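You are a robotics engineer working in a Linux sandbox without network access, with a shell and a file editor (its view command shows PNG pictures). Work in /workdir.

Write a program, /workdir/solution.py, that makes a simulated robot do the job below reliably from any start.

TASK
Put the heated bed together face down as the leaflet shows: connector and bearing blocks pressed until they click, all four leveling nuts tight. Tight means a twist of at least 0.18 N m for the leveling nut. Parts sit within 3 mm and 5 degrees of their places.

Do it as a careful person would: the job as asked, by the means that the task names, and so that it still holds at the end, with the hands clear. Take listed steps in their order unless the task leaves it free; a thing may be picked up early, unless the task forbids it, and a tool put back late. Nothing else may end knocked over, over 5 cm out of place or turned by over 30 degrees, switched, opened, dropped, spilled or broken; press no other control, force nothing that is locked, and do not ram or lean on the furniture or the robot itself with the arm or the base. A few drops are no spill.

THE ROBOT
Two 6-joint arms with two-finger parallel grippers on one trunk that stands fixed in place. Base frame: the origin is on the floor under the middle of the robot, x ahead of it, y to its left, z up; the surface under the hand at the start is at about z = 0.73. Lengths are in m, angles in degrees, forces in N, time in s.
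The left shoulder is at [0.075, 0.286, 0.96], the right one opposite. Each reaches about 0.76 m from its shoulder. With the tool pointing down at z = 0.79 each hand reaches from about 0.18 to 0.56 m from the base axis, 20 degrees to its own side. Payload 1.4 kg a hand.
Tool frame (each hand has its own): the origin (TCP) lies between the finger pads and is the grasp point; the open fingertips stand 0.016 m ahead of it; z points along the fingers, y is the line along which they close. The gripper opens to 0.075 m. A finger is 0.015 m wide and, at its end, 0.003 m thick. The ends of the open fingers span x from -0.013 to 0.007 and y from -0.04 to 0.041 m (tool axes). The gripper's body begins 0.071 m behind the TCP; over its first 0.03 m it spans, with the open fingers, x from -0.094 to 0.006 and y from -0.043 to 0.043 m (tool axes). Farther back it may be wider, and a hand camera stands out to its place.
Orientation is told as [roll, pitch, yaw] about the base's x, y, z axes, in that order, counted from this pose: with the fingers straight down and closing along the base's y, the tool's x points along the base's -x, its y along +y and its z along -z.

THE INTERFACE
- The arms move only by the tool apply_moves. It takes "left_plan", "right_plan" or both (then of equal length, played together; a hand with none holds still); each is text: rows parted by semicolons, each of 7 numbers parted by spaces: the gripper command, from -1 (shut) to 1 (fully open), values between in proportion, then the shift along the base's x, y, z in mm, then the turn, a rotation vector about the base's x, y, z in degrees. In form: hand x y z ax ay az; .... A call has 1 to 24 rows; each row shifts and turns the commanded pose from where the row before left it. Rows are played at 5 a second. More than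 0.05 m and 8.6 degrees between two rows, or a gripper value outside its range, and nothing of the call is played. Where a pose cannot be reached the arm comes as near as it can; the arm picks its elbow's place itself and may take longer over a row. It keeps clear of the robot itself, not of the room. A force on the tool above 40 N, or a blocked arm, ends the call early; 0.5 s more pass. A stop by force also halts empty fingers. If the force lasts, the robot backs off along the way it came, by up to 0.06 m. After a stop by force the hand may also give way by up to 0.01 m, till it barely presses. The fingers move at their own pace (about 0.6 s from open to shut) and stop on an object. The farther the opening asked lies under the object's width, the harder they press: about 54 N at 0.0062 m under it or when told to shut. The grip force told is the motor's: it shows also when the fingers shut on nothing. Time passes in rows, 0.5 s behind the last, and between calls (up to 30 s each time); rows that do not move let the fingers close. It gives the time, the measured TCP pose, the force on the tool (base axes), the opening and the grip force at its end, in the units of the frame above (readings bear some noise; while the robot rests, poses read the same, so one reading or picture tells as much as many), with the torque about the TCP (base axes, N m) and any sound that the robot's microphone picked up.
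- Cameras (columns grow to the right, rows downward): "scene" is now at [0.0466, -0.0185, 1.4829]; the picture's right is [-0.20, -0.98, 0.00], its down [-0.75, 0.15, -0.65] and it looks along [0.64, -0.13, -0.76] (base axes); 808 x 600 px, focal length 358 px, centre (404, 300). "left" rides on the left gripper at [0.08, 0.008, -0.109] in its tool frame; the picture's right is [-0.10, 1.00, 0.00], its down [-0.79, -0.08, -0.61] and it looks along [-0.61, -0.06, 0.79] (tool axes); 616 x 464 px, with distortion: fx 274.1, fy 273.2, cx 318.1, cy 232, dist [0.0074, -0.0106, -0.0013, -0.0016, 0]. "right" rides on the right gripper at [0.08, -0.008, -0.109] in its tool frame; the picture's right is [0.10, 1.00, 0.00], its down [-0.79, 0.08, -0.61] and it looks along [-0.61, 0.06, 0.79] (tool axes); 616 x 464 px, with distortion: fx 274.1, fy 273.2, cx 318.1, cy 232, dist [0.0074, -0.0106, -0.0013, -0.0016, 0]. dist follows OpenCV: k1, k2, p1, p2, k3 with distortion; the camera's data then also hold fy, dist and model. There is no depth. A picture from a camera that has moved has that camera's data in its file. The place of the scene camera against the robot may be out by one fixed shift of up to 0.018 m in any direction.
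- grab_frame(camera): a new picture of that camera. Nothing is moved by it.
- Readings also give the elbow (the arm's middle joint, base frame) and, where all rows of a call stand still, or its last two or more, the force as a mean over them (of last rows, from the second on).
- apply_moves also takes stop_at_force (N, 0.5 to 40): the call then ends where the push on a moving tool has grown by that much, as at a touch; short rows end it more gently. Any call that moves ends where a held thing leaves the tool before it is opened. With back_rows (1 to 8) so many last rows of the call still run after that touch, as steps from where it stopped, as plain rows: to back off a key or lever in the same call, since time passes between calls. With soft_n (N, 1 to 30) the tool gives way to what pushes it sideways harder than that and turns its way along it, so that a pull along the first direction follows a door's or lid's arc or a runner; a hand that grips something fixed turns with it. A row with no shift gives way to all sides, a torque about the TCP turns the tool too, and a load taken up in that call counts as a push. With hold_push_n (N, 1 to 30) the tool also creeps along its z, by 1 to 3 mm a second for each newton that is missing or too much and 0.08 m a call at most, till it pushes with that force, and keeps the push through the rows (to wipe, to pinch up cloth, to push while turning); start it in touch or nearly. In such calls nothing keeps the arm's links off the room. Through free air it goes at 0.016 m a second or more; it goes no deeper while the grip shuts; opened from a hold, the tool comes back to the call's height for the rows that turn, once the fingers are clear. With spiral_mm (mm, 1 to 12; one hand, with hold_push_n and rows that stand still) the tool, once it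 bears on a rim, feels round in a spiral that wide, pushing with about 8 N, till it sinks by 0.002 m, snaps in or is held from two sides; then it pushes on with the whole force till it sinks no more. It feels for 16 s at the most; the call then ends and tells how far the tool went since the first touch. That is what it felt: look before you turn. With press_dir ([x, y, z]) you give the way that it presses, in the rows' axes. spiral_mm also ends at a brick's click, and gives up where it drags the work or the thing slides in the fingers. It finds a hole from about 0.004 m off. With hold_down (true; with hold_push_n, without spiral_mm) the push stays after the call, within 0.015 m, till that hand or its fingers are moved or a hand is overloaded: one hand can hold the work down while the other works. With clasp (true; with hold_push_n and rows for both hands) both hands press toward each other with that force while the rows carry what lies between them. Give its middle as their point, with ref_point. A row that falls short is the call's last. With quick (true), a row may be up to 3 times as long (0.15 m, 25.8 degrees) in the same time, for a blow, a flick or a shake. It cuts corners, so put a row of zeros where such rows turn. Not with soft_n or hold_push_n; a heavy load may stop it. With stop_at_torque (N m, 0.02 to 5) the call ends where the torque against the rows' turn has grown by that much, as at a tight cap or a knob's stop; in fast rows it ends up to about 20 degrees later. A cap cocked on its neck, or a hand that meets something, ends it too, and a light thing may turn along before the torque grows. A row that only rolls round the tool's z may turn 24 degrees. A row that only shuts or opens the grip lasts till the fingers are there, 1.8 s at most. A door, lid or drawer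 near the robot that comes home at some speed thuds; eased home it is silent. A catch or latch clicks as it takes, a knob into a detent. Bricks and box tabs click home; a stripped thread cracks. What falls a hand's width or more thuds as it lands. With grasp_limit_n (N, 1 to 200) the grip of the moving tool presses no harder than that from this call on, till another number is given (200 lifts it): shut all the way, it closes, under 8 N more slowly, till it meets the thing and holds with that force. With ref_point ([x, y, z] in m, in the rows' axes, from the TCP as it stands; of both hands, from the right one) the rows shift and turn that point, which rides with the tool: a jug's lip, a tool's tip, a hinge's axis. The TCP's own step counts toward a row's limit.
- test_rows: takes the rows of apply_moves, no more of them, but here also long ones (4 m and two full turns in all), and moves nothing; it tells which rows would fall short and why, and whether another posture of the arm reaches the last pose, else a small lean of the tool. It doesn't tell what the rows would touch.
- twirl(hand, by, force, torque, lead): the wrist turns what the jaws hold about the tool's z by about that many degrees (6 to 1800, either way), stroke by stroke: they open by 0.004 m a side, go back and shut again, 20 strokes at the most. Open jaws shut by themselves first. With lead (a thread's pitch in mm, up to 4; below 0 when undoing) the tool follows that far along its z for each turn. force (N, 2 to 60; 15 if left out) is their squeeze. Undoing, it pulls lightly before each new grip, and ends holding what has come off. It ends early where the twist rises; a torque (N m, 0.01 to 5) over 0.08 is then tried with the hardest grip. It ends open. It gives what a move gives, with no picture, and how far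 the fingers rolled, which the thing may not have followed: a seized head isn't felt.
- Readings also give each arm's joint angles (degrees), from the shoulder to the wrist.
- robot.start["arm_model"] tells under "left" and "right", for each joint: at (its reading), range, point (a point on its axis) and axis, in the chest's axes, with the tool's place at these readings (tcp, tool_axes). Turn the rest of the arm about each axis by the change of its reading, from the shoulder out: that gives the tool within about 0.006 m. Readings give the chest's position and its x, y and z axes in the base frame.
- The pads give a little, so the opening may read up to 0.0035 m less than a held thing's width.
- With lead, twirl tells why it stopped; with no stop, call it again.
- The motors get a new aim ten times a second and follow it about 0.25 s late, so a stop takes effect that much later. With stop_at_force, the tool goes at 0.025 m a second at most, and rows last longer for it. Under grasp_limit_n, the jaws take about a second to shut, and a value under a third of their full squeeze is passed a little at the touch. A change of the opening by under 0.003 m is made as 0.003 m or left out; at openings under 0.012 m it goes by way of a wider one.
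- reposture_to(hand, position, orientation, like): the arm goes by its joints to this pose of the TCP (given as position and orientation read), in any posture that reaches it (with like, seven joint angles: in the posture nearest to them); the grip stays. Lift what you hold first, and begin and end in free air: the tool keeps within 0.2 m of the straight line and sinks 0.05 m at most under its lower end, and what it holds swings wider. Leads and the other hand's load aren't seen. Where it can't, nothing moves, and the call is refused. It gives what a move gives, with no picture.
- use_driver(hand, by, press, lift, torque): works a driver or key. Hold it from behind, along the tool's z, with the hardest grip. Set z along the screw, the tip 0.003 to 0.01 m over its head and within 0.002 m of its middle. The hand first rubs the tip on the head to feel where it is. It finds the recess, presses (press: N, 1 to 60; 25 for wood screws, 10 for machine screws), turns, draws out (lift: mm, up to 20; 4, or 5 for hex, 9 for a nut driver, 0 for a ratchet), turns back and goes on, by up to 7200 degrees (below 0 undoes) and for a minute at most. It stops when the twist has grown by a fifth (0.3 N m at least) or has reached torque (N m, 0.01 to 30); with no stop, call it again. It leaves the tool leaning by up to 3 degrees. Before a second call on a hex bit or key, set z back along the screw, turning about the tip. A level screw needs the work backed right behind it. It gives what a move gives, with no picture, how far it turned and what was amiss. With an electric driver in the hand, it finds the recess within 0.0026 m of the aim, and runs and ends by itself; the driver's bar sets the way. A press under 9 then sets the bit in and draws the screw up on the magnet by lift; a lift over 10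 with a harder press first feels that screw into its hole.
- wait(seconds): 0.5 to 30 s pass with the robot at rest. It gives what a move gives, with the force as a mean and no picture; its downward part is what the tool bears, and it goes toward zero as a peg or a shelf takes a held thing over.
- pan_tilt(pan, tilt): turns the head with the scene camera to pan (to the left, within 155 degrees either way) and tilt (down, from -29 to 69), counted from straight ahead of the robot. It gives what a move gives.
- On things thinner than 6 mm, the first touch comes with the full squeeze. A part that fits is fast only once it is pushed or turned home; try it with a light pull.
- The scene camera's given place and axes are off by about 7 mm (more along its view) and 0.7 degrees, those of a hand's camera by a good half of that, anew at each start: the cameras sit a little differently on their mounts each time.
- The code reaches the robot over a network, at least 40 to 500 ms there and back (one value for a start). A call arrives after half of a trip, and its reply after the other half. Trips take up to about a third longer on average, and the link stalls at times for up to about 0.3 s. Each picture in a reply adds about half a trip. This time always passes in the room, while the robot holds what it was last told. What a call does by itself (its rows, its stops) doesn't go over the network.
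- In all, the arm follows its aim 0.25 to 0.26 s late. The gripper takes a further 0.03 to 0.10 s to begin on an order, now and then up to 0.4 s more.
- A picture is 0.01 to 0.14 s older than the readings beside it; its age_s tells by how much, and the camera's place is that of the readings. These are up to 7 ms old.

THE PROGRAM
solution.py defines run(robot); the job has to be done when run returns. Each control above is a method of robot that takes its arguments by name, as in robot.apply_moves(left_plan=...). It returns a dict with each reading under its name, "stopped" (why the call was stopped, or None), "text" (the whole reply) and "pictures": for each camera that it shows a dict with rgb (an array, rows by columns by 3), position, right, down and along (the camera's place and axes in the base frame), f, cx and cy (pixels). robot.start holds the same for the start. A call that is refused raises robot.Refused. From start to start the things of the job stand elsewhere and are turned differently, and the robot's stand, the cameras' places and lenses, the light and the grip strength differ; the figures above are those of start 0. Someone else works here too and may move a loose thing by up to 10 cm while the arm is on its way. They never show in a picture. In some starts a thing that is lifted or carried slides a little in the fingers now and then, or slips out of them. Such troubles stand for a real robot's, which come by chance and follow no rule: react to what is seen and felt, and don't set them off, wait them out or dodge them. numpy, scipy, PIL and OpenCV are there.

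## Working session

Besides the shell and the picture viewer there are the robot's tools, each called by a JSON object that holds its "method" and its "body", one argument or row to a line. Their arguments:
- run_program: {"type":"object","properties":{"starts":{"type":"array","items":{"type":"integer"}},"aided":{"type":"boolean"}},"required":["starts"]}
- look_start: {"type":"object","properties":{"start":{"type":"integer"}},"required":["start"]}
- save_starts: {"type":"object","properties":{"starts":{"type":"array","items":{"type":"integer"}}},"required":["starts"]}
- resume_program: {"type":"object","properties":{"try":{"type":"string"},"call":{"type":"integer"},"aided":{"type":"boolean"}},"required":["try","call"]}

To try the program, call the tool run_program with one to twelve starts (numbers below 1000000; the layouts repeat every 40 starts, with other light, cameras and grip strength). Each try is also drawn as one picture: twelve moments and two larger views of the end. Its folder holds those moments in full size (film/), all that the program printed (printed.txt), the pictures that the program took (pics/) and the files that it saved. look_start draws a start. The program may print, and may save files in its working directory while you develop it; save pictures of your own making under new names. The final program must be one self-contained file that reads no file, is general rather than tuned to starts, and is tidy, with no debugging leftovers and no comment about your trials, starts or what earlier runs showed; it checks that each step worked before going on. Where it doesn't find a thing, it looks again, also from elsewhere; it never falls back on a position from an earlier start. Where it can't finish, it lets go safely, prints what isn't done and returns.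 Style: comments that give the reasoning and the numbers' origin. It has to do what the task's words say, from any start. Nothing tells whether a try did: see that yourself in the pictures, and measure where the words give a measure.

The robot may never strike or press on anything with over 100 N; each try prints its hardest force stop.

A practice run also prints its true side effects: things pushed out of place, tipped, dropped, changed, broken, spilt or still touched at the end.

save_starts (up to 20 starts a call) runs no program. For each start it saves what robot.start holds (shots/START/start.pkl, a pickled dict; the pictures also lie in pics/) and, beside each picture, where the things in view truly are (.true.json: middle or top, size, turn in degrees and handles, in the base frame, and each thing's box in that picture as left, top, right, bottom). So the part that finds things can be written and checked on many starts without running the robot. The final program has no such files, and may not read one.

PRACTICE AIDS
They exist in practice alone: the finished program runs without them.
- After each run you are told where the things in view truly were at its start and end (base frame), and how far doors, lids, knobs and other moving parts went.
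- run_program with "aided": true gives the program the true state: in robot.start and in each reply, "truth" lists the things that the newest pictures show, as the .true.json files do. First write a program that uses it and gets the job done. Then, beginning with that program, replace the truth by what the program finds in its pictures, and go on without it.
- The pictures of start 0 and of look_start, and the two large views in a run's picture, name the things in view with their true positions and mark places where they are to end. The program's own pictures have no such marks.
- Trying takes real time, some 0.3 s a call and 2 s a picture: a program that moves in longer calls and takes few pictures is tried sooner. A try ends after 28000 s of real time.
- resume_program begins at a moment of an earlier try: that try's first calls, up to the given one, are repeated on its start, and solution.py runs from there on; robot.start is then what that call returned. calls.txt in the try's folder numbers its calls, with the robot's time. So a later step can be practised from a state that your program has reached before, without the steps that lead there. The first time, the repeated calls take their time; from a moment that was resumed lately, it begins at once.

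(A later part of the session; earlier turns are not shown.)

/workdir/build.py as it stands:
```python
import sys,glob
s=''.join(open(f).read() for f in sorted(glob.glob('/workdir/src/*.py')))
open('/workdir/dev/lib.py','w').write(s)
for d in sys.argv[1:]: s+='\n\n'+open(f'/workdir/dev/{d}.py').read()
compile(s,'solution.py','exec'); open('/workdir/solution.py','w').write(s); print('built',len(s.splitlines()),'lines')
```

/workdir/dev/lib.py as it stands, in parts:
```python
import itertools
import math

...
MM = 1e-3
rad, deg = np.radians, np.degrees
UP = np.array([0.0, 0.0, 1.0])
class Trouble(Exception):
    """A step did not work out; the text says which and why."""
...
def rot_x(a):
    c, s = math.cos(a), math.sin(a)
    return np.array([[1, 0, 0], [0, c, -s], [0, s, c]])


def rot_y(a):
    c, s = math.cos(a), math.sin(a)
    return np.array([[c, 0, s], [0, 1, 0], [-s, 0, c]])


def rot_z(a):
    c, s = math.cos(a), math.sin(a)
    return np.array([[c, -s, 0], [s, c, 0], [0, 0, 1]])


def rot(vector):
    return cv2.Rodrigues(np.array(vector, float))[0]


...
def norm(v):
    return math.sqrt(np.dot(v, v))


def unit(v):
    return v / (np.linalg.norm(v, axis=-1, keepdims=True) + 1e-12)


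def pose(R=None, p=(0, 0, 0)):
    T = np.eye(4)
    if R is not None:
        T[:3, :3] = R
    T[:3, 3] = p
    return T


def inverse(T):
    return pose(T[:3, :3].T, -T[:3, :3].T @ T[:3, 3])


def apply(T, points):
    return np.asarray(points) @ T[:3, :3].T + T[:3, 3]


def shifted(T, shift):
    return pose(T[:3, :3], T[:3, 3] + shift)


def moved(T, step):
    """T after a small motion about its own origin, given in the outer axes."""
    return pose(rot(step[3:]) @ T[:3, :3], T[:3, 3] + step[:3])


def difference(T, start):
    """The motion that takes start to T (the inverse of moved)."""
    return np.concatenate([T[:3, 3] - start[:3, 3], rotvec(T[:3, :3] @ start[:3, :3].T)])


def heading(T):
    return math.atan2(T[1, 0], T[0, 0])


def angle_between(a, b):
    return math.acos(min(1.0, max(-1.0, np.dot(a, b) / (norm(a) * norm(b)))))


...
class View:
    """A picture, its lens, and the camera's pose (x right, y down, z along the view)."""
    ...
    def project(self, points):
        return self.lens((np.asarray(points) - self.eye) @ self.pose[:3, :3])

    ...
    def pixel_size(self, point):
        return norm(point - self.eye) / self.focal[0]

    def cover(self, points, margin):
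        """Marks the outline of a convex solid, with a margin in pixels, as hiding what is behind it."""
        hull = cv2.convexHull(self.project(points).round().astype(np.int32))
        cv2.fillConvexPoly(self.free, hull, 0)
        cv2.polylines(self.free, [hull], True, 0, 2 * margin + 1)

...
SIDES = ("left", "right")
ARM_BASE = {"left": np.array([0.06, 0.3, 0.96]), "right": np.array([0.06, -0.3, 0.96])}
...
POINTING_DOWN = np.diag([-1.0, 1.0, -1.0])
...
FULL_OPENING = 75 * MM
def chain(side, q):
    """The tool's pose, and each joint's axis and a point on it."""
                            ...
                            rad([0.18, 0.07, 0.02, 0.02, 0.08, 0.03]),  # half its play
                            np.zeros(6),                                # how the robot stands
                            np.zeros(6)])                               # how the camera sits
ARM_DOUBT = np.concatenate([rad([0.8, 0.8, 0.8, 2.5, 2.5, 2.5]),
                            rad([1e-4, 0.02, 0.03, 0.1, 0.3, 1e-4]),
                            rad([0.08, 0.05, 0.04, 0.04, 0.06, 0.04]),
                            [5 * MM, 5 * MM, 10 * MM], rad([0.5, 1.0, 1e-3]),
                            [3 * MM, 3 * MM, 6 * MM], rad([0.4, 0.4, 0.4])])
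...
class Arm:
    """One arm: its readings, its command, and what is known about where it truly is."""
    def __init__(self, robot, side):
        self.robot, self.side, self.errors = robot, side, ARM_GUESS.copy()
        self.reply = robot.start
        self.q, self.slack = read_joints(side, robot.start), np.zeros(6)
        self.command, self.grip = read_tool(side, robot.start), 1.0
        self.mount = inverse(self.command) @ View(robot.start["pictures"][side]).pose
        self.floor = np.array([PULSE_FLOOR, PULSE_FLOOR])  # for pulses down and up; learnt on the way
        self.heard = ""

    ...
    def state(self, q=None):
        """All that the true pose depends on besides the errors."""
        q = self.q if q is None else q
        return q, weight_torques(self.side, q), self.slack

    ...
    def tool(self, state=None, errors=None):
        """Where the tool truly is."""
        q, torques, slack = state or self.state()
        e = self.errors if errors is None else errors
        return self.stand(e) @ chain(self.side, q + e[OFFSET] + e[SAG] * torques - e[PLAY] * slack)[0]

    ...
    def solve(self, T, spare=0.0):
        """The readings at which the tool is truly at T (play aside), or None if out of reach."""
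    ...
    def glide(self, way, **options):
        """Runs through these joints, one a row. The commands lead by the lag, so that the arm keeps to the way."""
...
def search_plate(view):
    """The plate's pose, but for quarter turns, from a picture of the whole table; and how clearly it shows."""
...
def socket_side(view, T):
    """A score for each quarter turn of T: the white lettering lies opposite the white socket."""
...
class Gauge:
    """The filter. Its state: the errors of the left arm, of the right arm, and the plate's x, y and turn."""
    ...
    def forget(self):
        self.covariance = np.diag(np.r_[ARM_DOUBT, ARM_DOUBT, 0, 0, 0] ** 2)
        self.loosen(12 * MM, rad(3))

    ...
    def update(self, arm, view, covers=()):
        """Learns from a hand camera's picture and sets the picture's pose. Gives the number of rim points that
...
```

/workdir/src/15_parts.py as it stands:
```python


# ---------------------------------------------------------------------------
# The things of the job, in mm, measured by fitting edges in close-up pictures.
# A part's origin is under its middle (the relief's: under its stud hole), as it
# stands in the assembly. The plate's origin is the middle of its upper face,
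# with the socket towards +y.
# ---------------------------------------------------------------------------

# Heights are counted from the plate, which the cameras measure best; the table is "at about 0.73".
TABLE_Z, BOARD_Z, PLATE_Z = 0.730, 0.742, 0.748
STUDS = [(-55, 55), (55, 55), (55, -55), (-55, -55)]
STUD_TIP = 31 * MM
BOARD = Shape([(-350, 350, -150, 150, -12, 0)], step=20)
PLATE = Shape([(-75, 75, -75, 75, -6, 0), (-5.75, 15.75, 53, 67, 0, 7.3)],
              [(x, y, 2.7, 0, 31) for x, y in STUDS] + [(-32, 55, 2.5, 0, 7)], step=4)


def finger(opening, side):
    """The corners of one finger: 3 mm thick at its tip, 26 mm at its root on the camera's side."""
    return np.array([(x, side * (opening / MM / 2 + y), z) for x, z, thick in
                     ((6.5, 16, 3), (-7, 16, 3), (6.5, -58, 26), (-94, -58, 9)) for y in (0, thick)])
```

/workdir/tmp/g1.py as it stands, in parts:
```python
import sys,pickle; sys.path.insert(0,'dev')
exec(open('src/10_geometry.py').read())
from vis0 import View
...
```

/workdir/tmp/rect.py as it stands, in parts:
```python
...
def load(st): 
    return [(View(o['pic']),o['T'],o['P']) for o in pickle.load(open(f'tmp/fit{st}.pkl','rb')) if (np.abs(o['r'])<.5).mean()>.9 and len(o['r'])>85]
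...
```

```bash
cd /workdir; python3 - <<'EOF'
import re
p='src/20_arm.py'; s=open(p).read()
s=s.replace("""                            np.zeros(6),                                # how the robot stands""","""                            rad([0, 0, 0, 0, -0.8, 0]),                 # how the robot stands""")
s=s.replace("rad([0.5, 1.0, 1e-3])","rad([0.4, 0.6, 1e-3])")
open(p,'w').write(s)
p='src/15_parts.py'; s=open(p).read()
s+='''

@functools.lru_cache(None)
def gripper_points(opening_mm):
    """Points on the skin of the hand, close together near the fingertips; and how many lie on the fingers."""
    points = []
    for side in (1, -1):
        corners = finger(opening_mm * MM, side)
        for z in (16, 13, 10, 6, 2, -3, -9, -16, -24, -34, -46, -58):
            share = (16 - z) / 74
            near = corners[0:2] + share * (corners[4:6] - corners[0:2])
            far = corners[2:4] + share * (corners[6:8] - corners[2:4])
            points += [a + t * (b - a) for a, b in zip(near, far) for t in np.linspace(0, 1, 5 + int(4 * share))]
    on_fingers = len(points)
    points += itertools.product(np.linspace(-94, 6, 5), np.linspace(-45, 45, 4), (-62, -101))  # body
    points += itertools.product((-76, -12), (-32, 32), (-140, -200))                           # wrist
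    camera = rot_y(rad(-38))  # a 30 mm cube behind the lens, which sits 8 mm to one side or the other
    points += [camera @ p + (80, 0, -109) for p in itertools.product((-16, 16), (-25, 0, 25), (1, -32))]
    return np.array(points, float) * MM, on_fingers
'''
open(p,'w').write(s)
p='src/10_geometry.py'; s=open(p).read()
s=s.replace("import itertools\n","import functools\nimport itertools\n"); open(p,'w').write(s)
EOF
cat > src/50_moves.py <<'EOF'


# ---------------------------------------------------------------------------
# Getting about. One arm works at a time while the other waits at its side.
# ---------------------------------------------------------------------------

# The assembly's top is at 0.795; nothing else on the table is as tall.
SAFE_Z = 0.812
# The plate that carries both arms: it reaches 0.16 m ahead, at a height of 0.89 m.
STAND_FRONT, STAND_HALF_WIDTH, STAND_TOP = 0.175, 0.46, 0.915


def tool_axes(azimuth, tilt, lean=0.0):
    """Fingers down with the camera looking towards azimuth, then tilted that way, then leaned sideways."""
    return rot_z(azimuth) @ rot_y(-tilt) @ rot_x(lean) @ POINTING_DOWN


def bearing(arm, point):
    return math.atan2(point[1] - ARM_BASE[arm.side][1], point[0] - ARM_BASE[arm.side][0])


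def hand_points(T, opening=FULL_OPENING):
    return apply(T, gripper_points(round(opening / MM))[0])


def hits_stand(points):
    return ((points[:, 0] < STAND_FRONT) & (np.abs(points[:, 1]) < STAND_HALF_WIDTH) & (points[:, 2] < STAND_TOP)).any()


def eased(n):
    """n shares of a way that begins and ends gently."""
    t = np.arange(1, n + 1) / n
    return 0.5 * t + 0.5 * t * t * (3 - 2 * t)


def line(arm, goal, step=12 * MM):
    """The joints along a straight way of the tool, or None if part of it is out of reach."""
    start = arm.tool()
    gap = difference(goal, start)
    n = int(max(norm(gap[:3]) / step, norm(gap[3:]) / rad(6))) + 1
    way = [arm.solve(moved(start, gap * t), -rad(2)) for t in eased(n)]
    return None if any(q is None for q in way) else way


def travel(arm, q, load=np.zeros((0, 3))):
    """Goes to these joints over the top of everything. load: the corners of what is held, in the tool's axes."""
    points = np.vstack([gripper_points(round(arm.opening / MM))[0], load])

    def lifted(q, z):
        """The shoulder is drawn back until the hand is high enough, which no reach can hinder."""
        for _ in range(4):
            T = arm.tool(arm.state(q))
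            world = apply(T, points)
            short = max(z - world[:, 2].min(), 0.02 * hits_stand(world))
            if short < 2 * MM:
                break
            q = q - np.eye(6)[1] * short / max(0.2, norm((T[:3, 3] - ARM_BASE[arm.side])[:2]))
        return q

    def risen(q):
        """The way straight up from these joints to the safe height."""
        T = arm.tool(arm.state(q))
        rise = SAFE_Z - apply(T, points)[:, 2].min()
        n = int(rise / (15 * MM)) + 1 if rise > 4 * MM else 0
        way = [arm.solve(shifted(T, UP * rise * t), -rad(4)) for t in eased(n)]
        return [q] + [p for p in way if p is not None]

    up, down = risen(arm.q), risen(q)[::-1]
    gap = down[0] - up[-1]
    shift = difference(chain(arm.side, down[0])[0], chain(arm.side, up[-1])[0])
    n = int(max(np.abs(gap).max() / rad(6), norm(shift[:3]) / 0.03, norm(shift[3:]) / rad(6))) + 1
    across = [lifted(up[-1] + gap * t, SAFE_Z) for t in eased(n)]
    if not arm.glide(up[1:] + across + down[1:] + [q]):
        raise Trouble(f"the {arm.side} arm was stopped on its way: {arm.reply['stopped']}")


def park(arm):
    """Beside the table's near corner, out of the scene camera's way and of the other arm's."""
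    out = 1 if arm.side == "left" else -1
    q = arm.solve(pose(tool_axes(out * rad(15), 0), (0.29, out * 0.43, 0.96)))
    if np.abs(q - arm.q).max() > rad(5):
        travel(arm, q)


def viewpoints(arm, point, below=0.0):
    """Joints and camera poses that show the point from the safe height, level with the fingertips in the
    picture or that angle below them."""
    out = []
    for turn, tilt in itertools.product(rad(np.arange(-75, 76, 25)), rad(np.arange(-24, 41, 8))):
        T = pose(tool_axes(bearing(arm, point) + turn, tilt))
        eye = (T @ arm.mount)[:3, 3]
        ray = rot(T[:3, 1] * below) @ unit(-eye)
        nearest = (SAFE_Z + 2 * MM - hand_points(T)[:, 2].min() + eye[2] - point[2]) / max(-ray[2], 0.05)
        for distance in (nearest, nearest + 0.04, nearest + 0.09):
            there = shifted(T, point - distance * ray - eye)
            q = arm.solve(there)
            if distance < 0.42 and q is not None and not hits_stand(hand_points(there)):
                out.append((q, there @ arm.mount))
                break
    return out
EOF
cat > src/60_cell.py <<'EOF'


# ---------------------------------------------------------------------------
# The work place: what is where, and looking.
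# ---------------------------------------------------------------------------

class Cell:
    def __init__(self, robot):
        self.robot = robot
        self.arms = {side: Arm(robot, side) for side in SIDES}
        self.gauge = None
        self.mounted = []  # (shape, pose on the plate) of the parts that are in place

    @property
    def plate(self):
        return self.gauge.plate

    def use(self, arm):
        park(self.arms[SIDES[1 - SIDES.index(arm.side)]])
        return arm

    def scene(self):
        for arm in self.arms.values():
            park(arm)
        return View(self.robot.grab_frame(camera="scene")["pictures"]["scene"])

    def snap(self, arm):
        """A hand camera's picture, posed by the arm's model, with the hand's own outline marked."""
        view = View(self.robot.grab_frame(camera=arm.side)["pictures"][arm.side])
        view.arm, view.state, view.opening = arm, arm.state(), arm.opening
        self.mark_hand(view)
        return view

    def mark_hand(self, view):
        view.pose, view.tool = view.arm.camera(view.state), view.arm.tool(view.state)
        view.free[3:-3, 3:-3] = 1
        unsure = self.gauge.covariance[0, 0] > 0.9 * ARM_DOUBT[0] ** 2 or not view.arm.calibrated
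        for side in (1, -1):
            view.cover(apply(view.tool, finger(view.opening, side) * MM), 14 if unsure else 3)
        view.cover(apply(view.tool, np.array(list(itertools.product((-94, 8), (-45, 45), (-58, -75)))) * MM), 6)

    def find_plate(self):
        """Finds the plate with the scene camera, looking more and more steeply if it does not show."""
        for pan, tilt in ((0, 60), (15, 50), (-15, 68)):
            self.robot.pan_tilt(pan=pan, tilt=tilt)
            view = self.scene()
            T, contrast = search_plate(view)
            if contrast > 0.35:
                self.gauge = Gauge(self.arms, T @ pose(rot_z(socket_side(view, T).argmax() * np.pi / 2)))
                return view
        raise Trouble("the bed plate is not to be seen")

    def gauge_poses(self, arm):
        """Joints from which the plate is in view, drawn so that they differ as much as working poses do."""
        random, centre, out = np.random.default_rng(1), self.plate[:3, 3], []
        camera = View(self.robot.start["pictures"][arm.side])
        for _ in range(3000):
            turn, tilt, lean = rad(random.uniform((-80, -25, -25), (80, 35, 25)))
            place = np.r_[centre[:2] + random.uniform((-0.32, -0.3), (0.0, 0.3)), random.uniform(0.85, 0.95)]
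            T = pose(tool_axes(bearing(arm, place) + turn, tilt, lean), place)
            camera.pose = T @ arm.mount
            pixel = camera.project(centre)
            if 130 < pixel[0] < 490 and 60 < pixel[1] < 215 and norm(camera.eye - centre) < 0.36:
                q, points = arm.solve(T, rad(3)), hand_points(T)
                if q is not None and points[:, 2].min() > SAFE_Z + 0.02 and not hits_stand(points - (0.02, 0, 0.02)):
                    out.append(q)
        return out

    def calibrate(self):
        """Shows each camera the plate from nine poses, each as unlike the earlier ones as can be."""
        views = []
        for arm in self.arms.values():
            poses, visited, good = np.array(self.gauge_poses(self.use(arm))), [], 0
            while good < 9:
                if len(visited) > 16 or not len(poses):
                    raise Trouble(f"the {arm.side} camera does not see the plate well enough")
                weights = (2, 1, 1, 1.5, 1.5, 0.7)  # for how far each joint ranges
                apart = [np.linalg.norm((poses - q) * weights, axis=1) for q in visited]
                worth = np.min(apart, axis=0) if visited else -np.linalg.norm(poses - poses.mean(0), axis=1) * 5
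                visited.append(poses[(worth - 0.15 * np.abs(poses - arm.q).max(1)).argmax()])
                travel(arm, visited[-1])
                views.append(self.snap(arm))
                good += bool(self.gauge.update(arm, views[-1]))
            arm.calibrated = True
        # The first pictures were weighed about a poor guess, so all are gone through once more.
        self.gauge.forget()
        for view in views:
            self.mark_hand(view)
            self.gauge.update(view.arm, view)
        for view in views:
            self.mark_hand(view)
        scores = sum(socket_side(view, self.plate) for view in views)
        self.gauge.plate = self.plate @ pose(rot_z(scores.argmax() * np.pi / 2))
        return views

    def look(self, arm):
        """A picture from where the arm is; the plate, if in view, sets it and the arm's model right."""
        view = self.snap(arm)
        view.on_plate = self.gauge.update(arm, view, [(PLATE, shifted(np.eye(4), 2 * MM * -UP))] + self.mounted)
        return view

    def look_at(self, arm, point, earlier=()):
        """A close picture of the point, from a side that the earlier pictures did not take."""
        def cost(option):
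            q, camera = option
            ray = camera[:3, 3] - point
            apart = min([angle_between(ray, view.eye - point) for view in earlier] + [rad(50)])
            return norm(ray) + 0.1 * abs(angle_between(ray, UP) - rad(35)) - 0.3 * apart + 0.03 * norm(q - arm.q)

        options = viewpoints(arm, point)
        if not options:
            raise Trouble(f"the {arm.side} camera cannot be brought near {point.round(2)}")
        travel(self.use(arm), min(options, key=cost)[0])
        return self.look(arm)
EOF
sed -i 's/        self.heard = ""/        self.heard, self.calibrated = "", False/' src/20_arm.py
python3 - <<'EOF'
p='/workdir/src/60_cell.py'; s=open(p).read()
s=s.replace("""        unsure = self.gauge.covariance[0, 0] > 0.9 * ARM_DOUBT[0] ** 2 or not view.arm.calibrated
""","").replace("14 if unsure else 3","3 if view.arm.calibrated else 14")
open(p,'w').write(s)
EOF
cat > dev/collect.py <<'EOF'
import pickle,time
def pack(v,tag):
    d=dict(v.__dict__); d['rgb']=cv2.imencode('.png',v.rgb.astype(np.uint8))[1]; d['free']=cv2.imencode('.png',v.free)[1]; d['tag']=tag
    d['arm']=getattr(getattr(v,'arm',None),'side',None); return d
def run(robot):
    np.set_printoptions(precision=2,suppress=True,linewidth=200)
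    t0=time.process_time(); c=Cell(robot); L=[]; truth={}
    sc=c.find_plate(); tr=robot.grab_frame(camera='scene')['truth']
    upd=c.gauge.update; res=[]
    def u(arm,view,*a):
        c0=inverse(c.plate)@arm.camera(view.state); n=upd(arm,view,*a); d=apply(inverse(c.plate)@view.pose,[0,0,.13])-apply(c0,[0,0,.13]); res.append(f'{n}:{norm(d)*1e3:.1f}'); return n
    c.gauge.update=u
    vs=c.calibrate(); L=[pack(sc,'scene')]+[pack(v,'cal') for v in vs]
    P=[t for t in tr if t['name']=='heated bed plate'][0]; W=c.plate@inverse(pose(rot_z(rad(P['yaw'])),(*P['centre'][:2],PLATE_Z)))
    t1=c.arms['right'].reply['time']; ncal=len(res)
    ts=[(i,t) for i,t in enumerate(tr) if any(k in t['name'] for k in('relief','spacer','nut','block','carriage','connector'))]
    ts.sort(key=lambda a:a[1]['centre'][1])
    try:
      for i,t in ts:
        p=apply(W,t['centre']); arm=c.arms['left' if p[1]>0 else 'right']; E=[]
        for k in range(2): E.append(c.look_at(arm,p,E)); L.append(pack(E[-1],i))
    except Trouble as e: print(e)
    pickle.dump(dict(views=L,truth=tr,W=W,plate=c.plate,errors={s:a.errors for s,a in c.arms.items()}),open('data.pkl','wb'))
    open('res.txt','w').write(' '.join(res[:ncal])+'\n'+' '.join(res[ncal:])+'\n')
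    print(t1,arm.reply['time'],round(time.process_time()-t0),len(ts),round(deg(heading(W)),1))
EOF
python3 build.py collect; cat > tmp/t2.py <<'EOF'
import sys,pickle,time; sys.path.insert(0,'dev')
from lib import *
class Rb: pass
for st in range(40):
    rb=Rb(); rb.start=pickle.load(open(f'shots/{st}/start.pkl','rb')); c=Cell(rb)
    import json,glob
    P=None
    for f in glob.glob(f'shots/{st}/pics/*.true.json'):
        j=json.load(open(f)); j=j if isinstance(j,list) else j.get('things',j)
        for t in j:
            if t['name']=='heated bed plate': P=t
    if P is None: print(st,'none'); continue
    c.gauge=Gauge(c.arms,pose(rot_z(0),(*P['centre'][:2],PLATE_Z)))
    print(st,P['centre'][:2],[len(c.gauge_poses(a)) for a in c.arms.values()],[round(hand_points(a.tool())[:,2].min(),2) for a in c.arms.values()],end=' | ')
EOF
python3 tmp/t2.py
```

```text
built 921 lines
0 [0.598, -0.11] [36, 153] [np.float64(1.0), np.float64(0.94)] | 1 [0.505, -0.138] [80, 259] [np.float64(0.94), np.float64(0.94)] | 2 [0.512, -0.072] [125, 207] [np.float64(0.98), np.float64(0.99)] | 3 [0.549, 0.061] [174, 89] [np.float64(0.98), np.float64(0.94)] | 4 [0.455, 0.05] [206, 154] [np.float64(0.94), np.float64(0.94)] | 5 [0.492, -0.124] [92, 262] [np.float64(0.97), np.float64(0.96)] | 6 [0.586, 0.058] [143, 66] [np.float64(0.94), np.float64(0.94)] | 7 [0.53, -0.004] [149, 156] [np.float64(0.97), np.float64(0.97)] | 8 [0.455, 0.05] [207, 155] [np.float64(0.94), np.float64(0.94)] | 9 [0.659, -0.107] [12, 77] [np.float64(0.94), np.float64(0.94)] | 10 [0.5, -0.039] [153, 199] [np.float64(0.94), np.float64(0.94)] | 11 [0.578, -0.022] [104, 118] [np.float64(0.97), np.float64(0.94)] | 12 [0.534, 0.01] [156, 136] [np.float64(0.94), np.float64(0.98)] | 13 [0.505, -0.1] [106, 234] [np.float64(0.98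), np.float64(0.94)] | 14 [0.571, 0.018] [136, 103] [np.float64(0.98), np.float64(0.94)] | 15 [0.609, -0.031] [70, 93] [np.float64(0.94), np.float64(0.98)] | 16 [0.505, -0.05] [143, 201] [np.float64(0.94), np.float64(0.94)] | 17 [0.51, 0.025] [178, 139] [np.float64(0.94), np.float64(0.98)] | 18 [0.512, -0.049] [137, 193] [np.float64(0.94), np.float64(0.99)] | 19 [0.512, 0.019] [174, 148] [np.float64(0.99), np.float64(1.0)] | 20 [0.564, 0.001] [133, 119] [np.float64(0.99), np.float64(0.94)] | 21 [0.491, 0.018] [178, 156] [np.float64(0.96), np.float64(0.94)] | 22 [0.549, 0.053] [170, 94] [np.float64(0.94), np.float64(0.94)] | 23 [0.586, -0.03] [85, 118] [np.float64(0.97), np.float64(1.0)] | 24 [0.397, -0.06] [153, 208] [np.float64(0.94), np.float64(0.94)] | 25 [0.555, 0.1] [184, 63] [np.float64(0.94), np.float64(0.94)] | 26 [0.545, 0.02] [155, 116] [np.float64(0.94), np.float64(1.01)] | 27 [0.525, -0.035] [138, 180] [np.float64(0.98), np.float64(0.94)] | 28 [0.455, 0.0] [178, 185] [np.float64(0.97), np.float64(0.94)] | 29 [0.502, 0.07] [199, 118] [np.float64(0.98), np.float64(0.94)] | 30 [0.455, 0.0] [174, 182] [np.float64(0.97), np.float64(1.0)] | 31 [0.534, 0.07] [190, 95] [np.float64(1.0), np.float64(0.94)] | 32 [0.555, 0.05] [161, 93] [np.float64(0.98), np.float64(0.94)] | 33 [0.538, 0.0] [148, 143] [np.float64(0.94), np.float64(0.94)] | 34 [0.494, -0.024] [163, 190] [np.float64(0.94), np.float64(0.94)] | 35 [0.505, 0.05] [192, 130] [np.float64(0.94), np.float64(0.94)] | 36 [0.505, -0.098] [106, 234] [np.float64(0.94), np.float64(0.94)] | 37 [0.504, -0.047] [145, 202] [np.float64(0.94), np.float64(1.0)] | 38 [0.505, 0.0] [166, 168] [np.float64(1.0), np.float64(0.94)] | 39 [0.457, -0.009] [178, 185] [np.float64(0.98), np.float64(0.99)] | 
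```

```bash
cd /workdir; sed -i 's/random.uniform((-0.32, -0.3), (0.0, 0.3))/random.uniform((-0.36, -0.33), (0.0, 0.33))/; s/norm(camera.eye - centre) < 0.36/norm(camera.eye - centre) < 0.4/' src/60_cell.py; python3 build.py collect
```

```text
built 921 lines
```

{"method": "run_program", "body": {
  "starts": [0,9,11,16,19,24,15,27],
  "aided": true
}}

```text
start 0: the program ran to its end; ended at 211 s after 111 calls; force stops 0; side effects: none; picture: runs/009_start0/film.png
truly, at the start (base frame, m): heated bed plate middle [0.598, -0.11, 0.76], turned -6.0 degrees; strain relief middle [0.475, 0.03, 0.748], turned -134.0 degrees; tall bed spacer middle [0.476, 0.212, 0.751], turned 104.0 degrees; tall bed spacer middle [0.374, 0.031, 0.739], turned -106.0 degrees; short bed spacer middle [0.485, 0.264, 0.736], turned -133.0 degrees; tall bed spacer middle [0.376, 0.159, 0.738], turned 90.0 degrees; bed carriage middle [0.602, 0.115, 0.756], turned -90.0 degrees; heater connector middle [0.418, -0.049, 0.748], turned 10.0 degrees; linear bearing block middle [0.362, -0.201, 0.742], turned 34.0 degrees; linear bearing block middle [0.62, -0.407, 0.754], turned -81.0 degrees; leveling nut middle [0.432, -0.187, 0.748], turned -42.0 degrees; leveling nut middle [0.383, -0.293, 0.745], turned 167.0 degrees; leveling nut middle [0.38, -0.121, 0.741], turned 99.0 degrees; leveling nut middle [0.679, -0.312, 0.748], turned 178.0 degrees; green work board middle [0.54, -0.1, 0.74], turned -90.0 degrees
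truly, at the end (base frame, m): heated bed plate middle [0.598, -0.11, 0.76], turned -6.0 degrees; strain relief middle [0.475, 0.03, 0.748], turned -134.0 degrees; tall bed spacer middle [0.476, 0.212, 0.751], turned 104.0 degrees; tall bed spacer middle [0.374, 0.031, 0.739], turned -106.0 degrees; short bed spacer middle [0.485, 0.264, 0.736], turned -133.0 degrees; tall bed spacer middle [0.376, 0.159, 0.738], turned 90.0 degrees; bed carriage middle [0.602, 0.115, 0.756], turned -90.0 degrees; heater connector middle [0.418, -0.049, 0.748], turned 10.0 degrees; linear bearing block middle [0.362, -0.201, 0.742], turned 34.0 degrees; linear bearing block middle [0.62, -0.407, 0.754], turned -81.0 degrees; leveling nut middle [0.432, -0.187, 0.748], turned -42.0 degrees; leveling nut middle [0.383, -0.293, 0.745], turned 167.0 degrees; leveling nut middle [0.38, -0.121, 0.741], turned 99.0 degrees; leveling nut middle [0.679, -0.312, 0.748], turned 178.0 degrees; orange cloth middle [0.528, 0.416, 0.748], its own corners [[0.634, 0.439, 0.731], [0.527, 0.445, 0.731], [0.462, 0.346, 0.744], [0.57, 0.471, 0.732]], 25% lying open; green work board middle [0.54, -0.1, 0.74], turned -90.0 degrees
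107.8 210.8 8 13 -0.5

start 9: the program ran to its end; ended at 209 s after 98 calls; force stops 0; side effects: none; picture: runs/009_start9/film.png
truly, at the start (base frame, m): heated bed plate middle [0.659, -0.107, 0.76], turned -100.0 degrees; strain relief middle [0.532, 0.043, 0.748], turned 14.0 degrees; tall bed spacer middle [0.497, 0.24, 0.751], turned -91.0 degrees; tall bed spacer middle [0.432, 0.055, 0.738], turned 88.0 degrees; short bed spacer middle [0.381, -0.003, 0.736], turned 5.0 degrees; tall bed spacer middle [0.561, 0.116, 0.751], turned -136.0 degrees; bed carriage middle [0.656, 0.108, 0.756], turned -91.0 degrees; heater connector middle [0.485, -0.031, 0.748], turned 148.0 degrees; linear bearing block middle [0.497, -0.123, 0.754], turned 33.0 degrees; linear bearing block middle [0.642, -0.342, 0.754], turned 57.0 degrees; leveling nut middle [0.486, -0.249, 0.748], turned 112.0 degrees; leveling nut middle [0.471, -0.403, 0.748], turned 97.0 degrees; leveling nut middle [0.552, -0.288, 0.748], turned -92.0 degrees; orange cloth middle [0.578, 0.416, 0.748], its own corners [[0.684, 0.439, 0.731], [0.577, 0.445, 0.731], [0.512, 0.346, 0.744], [0.62, 0.471, 0.732]], 25% lying open; hex key middle [0.54, 0.72, 0.862], turned -90.0 degrees; green work board middle [0.589, -0.106, 0.74], turned -91.0 degrees
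truly, at the end (base frame, m): heated bed plate middle [0.659, -0.107, 0.76], turned -100.0 degrees; strain relief middle [0.532, 0.043, 0.748], turned 14.0 degrees; tall bed spacer middle [0.497, 0.24, 0.751], turned -91.0 degrees; tall bed spacer middle [0.432, 0.055, 0.738], turned 88.0 degrees; short bed spacer middle [0.381, -0.003, 0.736], turned 5.0 degrees; tall bed spacer middle [0.561, 0.116, 0.751], turned -136.0 degrees; bed carriage middle [0.656, 0.108, 0.756], turned -91.0 degrees; heater connector middle [0.485, -0.031, 0.748], turned 148.0 degrees; linear bearing block middle [0.497, -0.123, 0.754], turned 33.0 degrees; linear bearing block middle [0.642, -0.342, 0.754], turned 57.0 degrees; leveling nut middle [0.486, -0.249, 0.748], turned 112.0 degrees; leveling nut middle [0.471, -0.403, 0.748], turned 97.0 degrees; leveling nut middle [0.552, -0.288, 0.748], turned -92.0 degrees; leveling nut middle [0.62, -0.403, 0.748], turned 40.0 degrees; orange cloth middle [0.578, 0.416, 0.748], its own corners [[0.684, 0.439, 0.731], [0.577, 0.445, 0.731], [0.512, 0.346, 0.744], [0.62, 0.471, 0.732]], 25% lying open; hex key middle [0.54, 0.72, 0.862], turned -90.0 degrees
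93.1 208.3 6 13 -0.4

start 11: the program ran to its end; ended at 205 s after 99 calls; force stops 0; side effects: none; picture: runs/009_start11/film.png
truly, at the start (base frame, m): heated bed plate middle [0.578, -0.022, 0.76], turned -160.0 degrees; strain relief middle [0.478, 0.154, 0.748], turned 13.0 degrees; tall bed spacer middle [0.373, 0.388, 0.739], turned -68.0 degrees; tall bed spacer middle [0.423, 0.233, 0.751], turned 76.0 degrees; short bed spacer middle [0.333, 0.141, 0.736], turned 42.0 degrees; tall bed spacer middle [0.418, 0.104, 0.751], turned 161.0 degrees; bed carriage middle [0.603, 0.216, 0.756], turned -90.0 degrees; heater connector middle [0.42, 0.149, 0.748], turned -159.0 degrees; linear bearing block middle [0.426, -0.013, 0.754], turned -140.0 degrees; linear bearing block middle [0.357, -0.272, 0.743], turned -32.0 degrees; leveling nut middle [0.439, -0.139, 0.748], turned -70.0 degrees; leveling nut middle [0.463, -0.318, 0.748], turned -145.0 degrees; leveling nut middle [0.35, -0.064, 0.736], turned -48.0 degrees; leveling nut middle [0.67, -0.289, 0.748], turned -57.0 degrees; green work board middle [0.542, 0.001, 0.74], turned -90.0 degrees
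truly, at the end (base frame, m): heated bed plate middle [0.578, -0.022, 0.76], turned -160.0 degrees; strain relief middle [0.478, 0.154, 0.748], turned 13.0 degrees; tall bed spacer middle [0.373, 0.388, 0.739], turned -68.0 degrees; tall bed spacer middle [0.423, 0.233, 0.751], turned 76.0 degrees; short bed spacer middle [0.333, 0.141, 0.736], turned 42.0 degrees; tall bed spacer middle [0.418, 0.104, 0.751], turned 161.0 degrees; bed carriage middle [0.603, 0.216, 0.756], turned -90.0 degrees; heater connector middle [0.42, 0.149, 0.748], turned -159.0 degrees; linear bearing block middle [0.426, -0.013, 0.754], turned -140.0 degrees; linear bearing block middle [0.357, -0.272, 0.743], turned -32.0 degrees; leveling nut middle [0.439, -0.139, 0.748], turned -70.0 degrees; leveling nut middle [0.463, -0.318, 0.748], turned -145.0 degrees; leveling nut middle [0.35, -0.064, 0.736], turned -48.0 degrees; leveling nut middle [0.67, -0.289, 0.748], turned -57.0 degrees; orange cloth middle [0.528, 0.516, 0.748], its own corners [[0.634, 0.539, 0.731], [0.527, 0.545, 0.731], [0.462, 0.446, 0.744], [0.57, 0.571, 0.732]], 25% lying open; green work board middle [0.542, 0.001, 0.74], turned -90.0 degrees
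94.2 204.8 7 13 -2.1

start 16: the program ran to its end; ended at 209 s after 98 calls; force stops 0; side effects: none; picture: runs/009_start16/film.png
truly, at the start (base frame, m): heated bed plate middle [0.505, -0.05, 0.76], turned -90.0 degrees; strain relief middle [0.443, 0.076, 0.748], turned -14.0 degrees; tall bed spacer middle [0.299, -0.003, 0.739], turned -19.0 degrees; tall bed spacer middle [0.457, 0.132, 0.751], turned -132.0 degrees; short bed spacer middle [0.261, 0.299, 0.736], turned 83.0 degrees; tall bed spacer middle [0.342, 0.21, 0.751], turned 169.0 degrees; bed carriage middle [0.552, 0.165, 0.756], turned -90.0 degrees; heater connector middle [0.299, 0.031, 0.736], turned 130.0 degrees; linear bearing block middle [0.555, -0.215, 0.754], turned 35.0 degrees; linear bearing block middle [0.502, -0.362, 0.754], turned 27.0 degrees; leveling nut middle [0.333, -0.228, 0.745], turned 177.0 degrees; leveling nut middle [0.588, -0.325, 0.748], turned 107.0 degrees; leveling nut middle [0.352, -0.088, 0.748], turned 18.0 degrees; leveling nut middle [0.419, -0.36, 0.748], turned -101.0 degrees; green work board middle [0.49, -0.05, 0.74], turned -90.0 degrees; orange cloth middle [0.478, 0.466, 0.748], its own corners [[0.584, 0.489, 0.731], [0.477, 0.495, 0.731], [0.412, 0.396, 0.744], [0.52, 0.521, 0.732]], 25% lying open
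truly, at the end (base frame, m): heated bed plate middle [0.505, -0.05, 0.76], turned -90.0 degrees; strain relief middle [0.443, 0.076, 0.748], turned -14.0 degrees; tall bed spacer middle [0.299, -0.003, 0.739], turned -19.0 degrees; tall bed spacer middle [0.457, 0.132, 0.751], turned -132.0 degrees; short bed spacer middle [0.261, 0.299, 0.736], turned 83.0 degrees; tall bed spacer middle [0.342, 0.21, 0.751], turned 169.0 degrees; bed carriage middle [0.552, 0.165, 0.756], turned -90.0 degrees; heater connector middle [0.299, 0.031, 0.736], turned 130.0 degrees; linear bearing block middle [0.555, -0.215, 0.754], turned 35.0 degrees; linear bearing block middle [0.502, -0.362, 0.754], turned 27.0 degrees; leveling nut middle [0.333, -0.228, 0.745], turned 177.0 degrees; leveling nut middle [0.588, -0.325, 0.748], turned 107.0 degrees; leveling nut middle [0.352, -0.088, 0.748], turned 18.0 degrees; leveling nut middle [0.419, -0.36, 0.748], turned -101.0 degrees; orange cloth middle [0.478, 0.466, 0.748], its own corners [[0.584, 0.489, 0.731], [0.477, 0.495, 0.731], [0.412, 0.396, 0.744], [0.52, 0.521, 0.732]], 25% lying open
94.0 208.1 7 13 0.7

start 19: the program ran to its end; ended at 186 s after 98 calls; force stops 0; side effects: none; picture: runs/009_start19/film.png
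truly, at the start (base frame, m): heated bed plate middle [0.512, 0.019, 0.76], turned 100.0 degrees; strain relief middle [0.411, 0.19, 0.748], turned -137.0 degrees; tall bed spacer middle [0.332, 0.321, 0.739], turned -175.0 degrees; tall bed spacer middle [0.329, 0.138, 0.738], turned 90.0 degrees; short bed spacer middle [0.451, 0.363, 0.736], turned 35.0 degrees; tall bed spacer middle [0.414, 0.26, 0.751], turned -176.0 degrees; bed carriage middle [0.552, 0.215, 0.756], turned -90.0 degrees; heater connector middle [0.325, -0.226, 0.736], turned -121.0 degrees; linear bearing block middle [0.3, -0.066, 0.742], turned -98.0 degrees; linear bearing block middle [0.629, -0.231, 0.754], turned -43.0 degrees; leveling nut middle [0.363, -0.021, 0.748], turned -13.0 degrees; leveling nut middle [0.425, -0.232, 0.748], turned -22.0 degrees; leveling nut middle [0.569, -0.162, 0.748], turned 102.0 degrees; leveling nut middle [0.432, -0.319, 0.748], turned -83.0 degrees; green work board middle [0.49, 0.0, 0.74], turned -90.0 degrees
truly, at the end (base frame, m): heated bed plate middle [0.512, 0.019, 0.76], turned 100.0 degrees; strain relief middle [0.411, 0.19, 0.748], turned -137.0 degrees; tall bed spacer middle [0.332, 0.321, 0.739], turned -175.0 degrees; tall bed spacer middle [0.329, 0.138, 0.738], turned 90.0 degrees; short bed spacer middle [0.451, 0.363, 0.736], turned 35.0 degrees; tall bed spacer middle [0.414, 0.26, 0.751], turned -176.0 degrees; bed carriage middle [0.552, 0.215, 0.756], turned -90.0 degrees; heater connector middle [0.325, -0.226, 0.736], turned -121.0 degrees; linear bearing block middle [0.3, -0.066, 0.742], turned -98.0 degrees; linear bearing block middle [0.629, -0.231, 0.754], turned -43.0 degrees; leveling nut middle [0.363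, -0.021, 0.748], turned -13.0 degrees; leveling nut middle [0.425, -0.232, 0.748], turned -22.0 degrees; leveling nut middle [0.569, -0.162, 0.748], turned 102.0 degrees; leveling nut middle [0.432, -0.319, 0.748], turned -83.0 degrees; orange cloth middle [0.478, 0.516, 0.748], its own corners [[0.584, 0.539, 0.731], [0.477, 0.545, 0.731], [0.412, 0.446, 0.744], [0.52, 0.571, 0.732]], 25% lying open; green work board middle [0.49, 0.0, 0.74], turned -90.0 degrees
85.7 186.2 6 13 0.8

start 24: the program ran to its end; ended at 186 s after 119 calls; force stops 0; side effects: none; picture: runs/009_start24/film.png
truly, at the start (base frame, m): heated bed plate middle [0.397, -0.06, 0.76], turned -124.0 degrees; strain relief middle [0.57, 0.044, 0.748], turned 34.0 degrees; tall bed spacer middle [0.731, 0.066, 0.751], turned 107.0 degrees; tall bed spacer middle [0.508, 0.061, 0.751], turned -163.0 degrees; short bed spacer middle [0.521, 0.231, 0.736], turned 4.0 degrees; tall bed spacer middle [0.617, -0.105, 0.751], turned 166.0 degrees; bed carriage middle [0.684, -0.026, 0.756], turned -135.0 degrees; heater connector middle [0.573, -0.04, 0.748], turned -20.0 degrees; linear bearing block middle [0.513, -0.164, 0.754], turned 18.0 degrees; linear bearing block middle [0.407, -0.412, 0.754], turned -30.0 degrees; leveling nut middle [0.472, -0.322, 0.748], turned -59.0 degrees; leveling nut middle [0.358, -0.351, 0.748], turned 82.0 degrees; leveling nut middle [0.338, -0.205, 0.748], turned -135.0 degrees; leveling nut middle [0.27, -0.332, 0.748], turned 158.0 degrees; green work board middle [0.488, -0.134, 0.74], turned -135.0 degrees; heated bed leaflet middle [0.68, -0.358, 0.863], turned -137.0 degrees
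truly, at the end (base frame, m): heated bed plate middle [0.396, -0.06, 0.76], turned -124.0 degrees; strain relief middle [0.57, 0.044, 0.748], turned 34.0 degrees; tall bed spacer middle [0.731, 0.066, 0.751], turned 107.0 degrees; tall bed spacer middle [0.508, 0.061, 0.751], turned -163.0 degrees; short bed spacer middle [0.521, 0.231, 0.736], turned 4.0 degrees; tall bed spacer middle [0.617, -0.105, 0.751], turned 166.0 degrees; bed carriage middle [0.684, -0.026, 0.756], turned -135.0 degrees; heater connector middle [0.573, -0.04, 0.748], turned -20.0 degrees; linear bearing block middle [0.513, -0.164, 0.754], turned 18.0 degrees; linear bearing block middle [0.407, -0.412, 0.754], turned -30.0 degrees; leveling nut middle [0.472, -0.322, 0.748], turned -59.0 degrees; leveling nut middle [0.359, -0.351, 0.748], turned 82.0 degrees; leveling nut middle [0.338, -0.205, 0.748], turned -135.0 degrees; leveling nut middle [0.27, -0.332, 0.748], turned 158.0 degrees; orange cloth middle [0.844, 0.239, 0.748], its own corners [[0.936, 0.181, 0.731], [0.865, 0.261, 0.731], [0.748, 0.236, 0.744], [0.913, 0.249, 0.732]], 25% lying open; green work board middle [0.488, -0.134, 0.74], turned -135.0 degrees
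88.8 186.2 7 13 -0.6

start 15: the program ran to its end; ended at 179 s after 96 calls; force stops 0; side effects: none; picture: runs/009_start15/film.png
truly, at the start (base frame, m): heated bed plate middle [0.609, -0.031, 0.76], turned -80.0 degrees; strain relief middle [0.535, 0.201, 0.748], turned -107.0 degrees; tall bed spacer middle [0.412, 0.06, 0.739], turned 117.0 degrees; tall bed spacer middle [0.464, 0.057, 0.751], turned -113.0 degrees; short bed spacer middle [0.54, 0.365, 0.736], turned -7.0 degrees; tall bed spacer middle [0.432, 0.155, 0.739], turned 128.0 degrees; bed carriage middle [0.652, 0.215, 0.756], turned -90.0 degrees; heater connector middle [0.567, 0.08, 0.748], turned 141.0 degrees; linear bearing block middle [0.42, -0.089, 0.742], turned -1.0 degrees; linear bearing block middle [0.476, -0.197, 0.754], turned 125.0 degrees; leveling nut middle [0.71, -0.174, 0.748], turned -90.0 degrees; leveling nut middle [0.685, -0.311, 0.748], turned -21.0 degrees; leveling nut middle [0.422, -0.022, 0.74], turned -88.0 degrees; leveling nut middle [0.449, -0.29, 0.748], turned -8.0 degrees; orange cloth middle [0.578, 0.516, 0.748], its own corners [[0.684, 0.539, 0.731], [0.577, 0.545, 0.731], [0.512, 0.446, 0.744], [0.62, 0.571, 0.732]], 25% lying open; hex key middle [0.54, 0.82, 0.862], turned -90.0 degrees
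truly, at the end (base frame, m): heated bed plate middle [0.609, -0.031, 0.76], turned -80.0 degrees; strain relief middle [0.535, 0.201, 0.748], turned -107.0 degrees; tall bed spacer middle [0.412, 0.06, 0.739], turned 117.0 degrees; tall bed spacer middle [0.464, 0.057, 0.751], turned -113.0 degrees; short bed spacer middle [0.54, 0.365, 0.736], turned -7.0 degrees; tall bed spacer middle [0.432, 0.155, 0.739], turned 128.0 degrees; bed carriage middle [0.652, 0.215, 0.756], turned -90.0 degrees; heater connector middle [0.567, 0.08, 0.748], turned 141.0 degrees; linear bearing block middle [0.42, -0.089, 0.742], turned -1.0 degrees; linear bearing block middle [0.476, -0.197, 0.754], turned 125.0 degrees; leveling nut middle [0.71, -0.174, 0.748], turned -90.0 degrees; leveling nut middle [0.685, -0.311, 0.748], turned -21.0 degrees; leveling nut middle [0.422, -0.022, 0.74], turned -88.0 degrees; leveling nut middle [0.449, -0.29, 0.748], turned -8.0 degrees; orange cloth middle [0.578, 0.516, 0.748], its own corners [[0.684, 0.539, 0.731], [0.577, 0.545, 0.731], [0.512, 0.446, 0.744], [0.62, 0.571, 0.732]], 25% lying open; red parts tray middle [0.63, 0.74, 0.873], turned -90.0 degrees
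79.8 178.4 6 13 0.4

start 27: the program ran to its end; ended at 237 s after 99 calls; force stops 0; side effects: none; picture: runs/009_start27/film.png
truly, at the start (base frame, m): heated bed plate middle [0.525, -0.035, 0.76], turned 177.0 degrees; strain relief middle [0.348, 0.115, 0.748], turned -179.0 degrees; tall bed spacer middle [0.327, 0.292, 0.739], turned 75.0 degrees; tall bed spacer middle [0.442, 0.136, 0.751], turned -55.0 degrees; short bed spacer middle [0.276, 0.1, 0.736], turned 84.0 degrees; tall bed spacer middle [0.477, 0.067, 0.751], turned -22.0 degrees; bed carriage middle [0.552, 0.165, 0.756], turned -90.0 degrees; heater connector middle [0.355, 0.053, 0.748], turned 79.0 degrees; linear bearing block middle [0.31, -0.047, 0.746], turned -97.0 degrees; linear bearing block middle [0.372, -0.311, 0.754], turned 36.0 degrees; leveling nut middle [0.626, -0.155, 0.748], turned -118.0 degrees; leveling nut middle [0.605, -0.331, 0.748], turned 140.0 degrees; leveling nut middle [0.414, -0.199, 0.748], turned 91.0 degrees; leveling nut middle [0.539, -0.356, 0.748], turned 158.0 degrees; green work board middle [0.49, -0.05, 0.74], turned -90.0 degrees; orange cloth middle [0.478, 0.466, 0.748], its own corners [[0.584, 0.489, 0.731], [0.477, 0.495, 0.731], [0.412, 0.396, 0.744], [0.52, 0.521, 0.732]], 25% lying open
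truly, at the end (base frame, m): heated bed plate middle [0.525, -0.035, 0.76], turned 177.0 degrees; strain relief middle [0.348, 0.115, 0.748], turned -179.0 degrees; tall bed spacer middle [0.327, 0.292, 0.739], turned 75.0 degrees; tall bed spacer middle [0.442, 0.136, 0.751], turned -55.0 degrees; short bed spacer middle [0.276, 0.1, 0.736], turned 84.0 degrees; tall bed spacer middle [0.477, 0.067, 0.751], turned -22.0 degrees; bed carriage middle [0.552, 0.165, 0.756], turned -90.0 degrees; heater connector middle [0.355, 0.053, 0.748], turned 79.0 degrees; linear bearing block middle [0.31, -0.047, 0.746], turned -97.0 degrees; linear bearing block middle [0.372, -0.311, 0.754], turned 36.0 degrees; leveling nut middle [0.626, -0.155, 0.748], turned -118.0 degrees; leveling nut middle [0.605, -0.331, 0.748], turned 140.0 degrees; leveling nut middle [0.414, -0.199, 0.748], turned 91.0 degrees; leveling nut middle [0.539, -0.356, 0.748], turned 158.0 degrees; orange cloth middle [0.478, 0.466, 0.748], its own corners [[0.584, 0.489, 0.731], [0.477, 0.495, 0.731], [0.412, 0.396, 0.744], [0.52, 0.521, 0.732]], 25% lying open; green work board middle [0.49, -0.05, 0.74], turned -90.0 degrees
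104.4 236.1 7 13 -0.5
```

```bash
cd /workdir; for s in 0 9 24 27; do cat runs/009_start$s/res.txt; done; cat > dev/data.py <<'EOF'
import pickle,glob
from lib import *
import lib
def unpack(d):
    v=View.__new__(View); v.__dict__.update(d); v.rgb=cv2.imdecode(d['rgb'],1).astype(np.float32); v.free=cv2.imdecode(d['free'],0); return v
def load(f):
    D=pickle.load(open(f,'rb')); D['views']=[unpack(d) for d in D['views']]; return D
def crop(v,p,size=.08,out=130):
    w=int(size/v.pixel_size(p)); c=v.project(p)
    return cv2.resize(cv2.getRectSubPix(v.rgb,(w,w),tuple(c)),(out,out),interpolation=cv2.INTER_CUBIC).clip(0,255)[...,::-1].astype(np.uint8).copy(),c,out/w
def sheet(ims,cols,f='/workdir/tmp/a.png'):
    ims=list(ims)
    while len(ims)%cols: ims.append(ims[0]*0)
    cv2.imwrite(f,np.vstack([np.hstack(ims[i:i+cols]) for i in range(0,len(ims),cols)]))
EOF
cat > tmp/t3.py <<'EOF'
import sys; sys.path.insert(0,'dev')
from data import *
ims=[]
for f in sorted(glob.glob('runs/009*/data.pkl')):
    D=load(f)
    for kind,n in (('connector',1),('block',2),('relief',1),('short',1),('tall',1),('nut',1)):
        I=sorted([i for i,t in enumerate(D['truth']) if kind in t['name']],key=lambda i:-D['truth'][i]['tilt'])[:n]
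        for i in I:
            for v in D['views']:
                if v.tag==i: ims.append(crop(v,apply(D['W'],D['truth'][i]['centre']),.06)[0])
sheet(ims,14)
EOF
python3 tmp/t3.py
```

```text
121:28.4 125:5.8 None:0.0 None:0.0 None:0.0 None:0.0 116:3.1 None:0.0 70:0.7 110:0.6 53:1.7 None:0.0 None:0.0 94:1.5 95:0.8 64:1.2 148:14.2 151:3.3 133:8.2 89:0.3 138:1.9 109:0.8 110:1.8 None:0.0 142:1.2 165:0.3 151:6.9 171:1.4 140:5.7 169:1.8 72:1.9 161:1.5 165:1.2 188:0.4 49:1.5 166:0.8 70:1.5 145:0.8 157:0.7 None:0.0 144:0.2 118:0.7 158:10.0 162:3.5 146:1.2 101:0.6 154:1.4 138:0.3 119:1.3 None:0.0 150:1.2 165:0.5
None:0.0 0:0.0 None:0.0 None:0.0 0:0.0 0:0.0 36:0.6 0:0.0 27:0.3 None:0.0 0:0.0 55:0.7 71:0.5 0:0.0 21:0.1 83:0.4 96:0.5 None:0.0 105:0.4 None:0.0 None:0.0 0:0.0 0:0.0 0:0.0 0:0.0 0:0.0
130:21.7 136:3.2 146:3.7 144:2.2 145:1.4 100:1.5 108:0.4 None:0.0 140:1.2 142:0.7 141:13.0 157:4.6 124:1.9 133:0.8 159:2.8 136:0.9 159:0.9 143:0.4 135:1.0 152:1.5 136:1.6 149:1.3 147:1.0 155:1.2 108:1.2 120:0.5 None:0.0 150:1.3 144:0.5 165:1.6 155:0.6 133:0.7 146:0.6 159:2.0 142:0.7 162:0.9 144:0.4 133:0.9
0:0.0 39:0.1 49:0.3 0:0.0 None:0.0 78:0.6 0:0.0 48:0.4 82:1.1 0:0.0 75:0.3 24:0.3 33:0.2 113:0.6 35:0.1 0:0.0 44:0.7 107:0.5 61:0.2 0:0.0 104:0.3 54:0.6 66:0.5 0:0.0 90:0.6 0:0.0
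145:8.1 131:11.3 154:1.9 175:1.5 126:0.7 176:0.5 139:0.6 89:0.3 None:0.0 184:0.3 145:20.2 179:2.0 167:2.0 111:1.5 177:1.5 163:1.5 165:0.6 121:0.6 128:0.5 154:0.7 152:1.7 162:1.7 175:1.1 159:0.6 176:1.4 156:0.7 90:0.4 None:0.0 164:0.3 165:0.4 178:0.4 167:0.5 119:0.7 178:1.1 168:0.9 166:0.6 139:0.5 128:0.4
74:0.3 0:0.0 0:0.0 0:0.0 0:0.0 53:0.6 0:0.0 0:0.0 0:0.0 0:0.0 0:0.0 0:0.0 None:0.0 28:0.4 None:0.0 33:0.2 None:0.0 93:0.7 80:0.7 44:0.1 None:0.0 None:0.0 0:0.0 0:0.0 0:0.0 0:0.0
137:13.7 150:6.7 165:1.5 174:1.0 158:1.8 131:0.4 180:0.5 158:1.1 165:0.4 156:15.1 160:6.9 119:1.3 98:1.6 182:3.0 None:0.0 158:3.0 181:0.7 162:0.2 177:0.6 159:0.7 150:0.8 182:0.8 186:0.4 159:1.0 139:0.4 180:0.3 169:1.0 165:0.3 167:0.8 176:1.5 143:1.4 113:1.5 180:2.2 146:1.6 179:1.1 182:0.5 154:0.4 178:0.6
0:0.0 0:0.0 None:0.0 0:0.0 0:0.0 0:0.0 22:0.2 91:0.2 63:0.5 None:0.0 None:0.0 0:0.0 0:0.0 74:0.8 150:0.4 41:0.9 None:0.0 100:0.4 80:0.5 0:0.0 0:0.0 65:0.2 None:0.0 None:0.0 None:0.0 0:0.0
```

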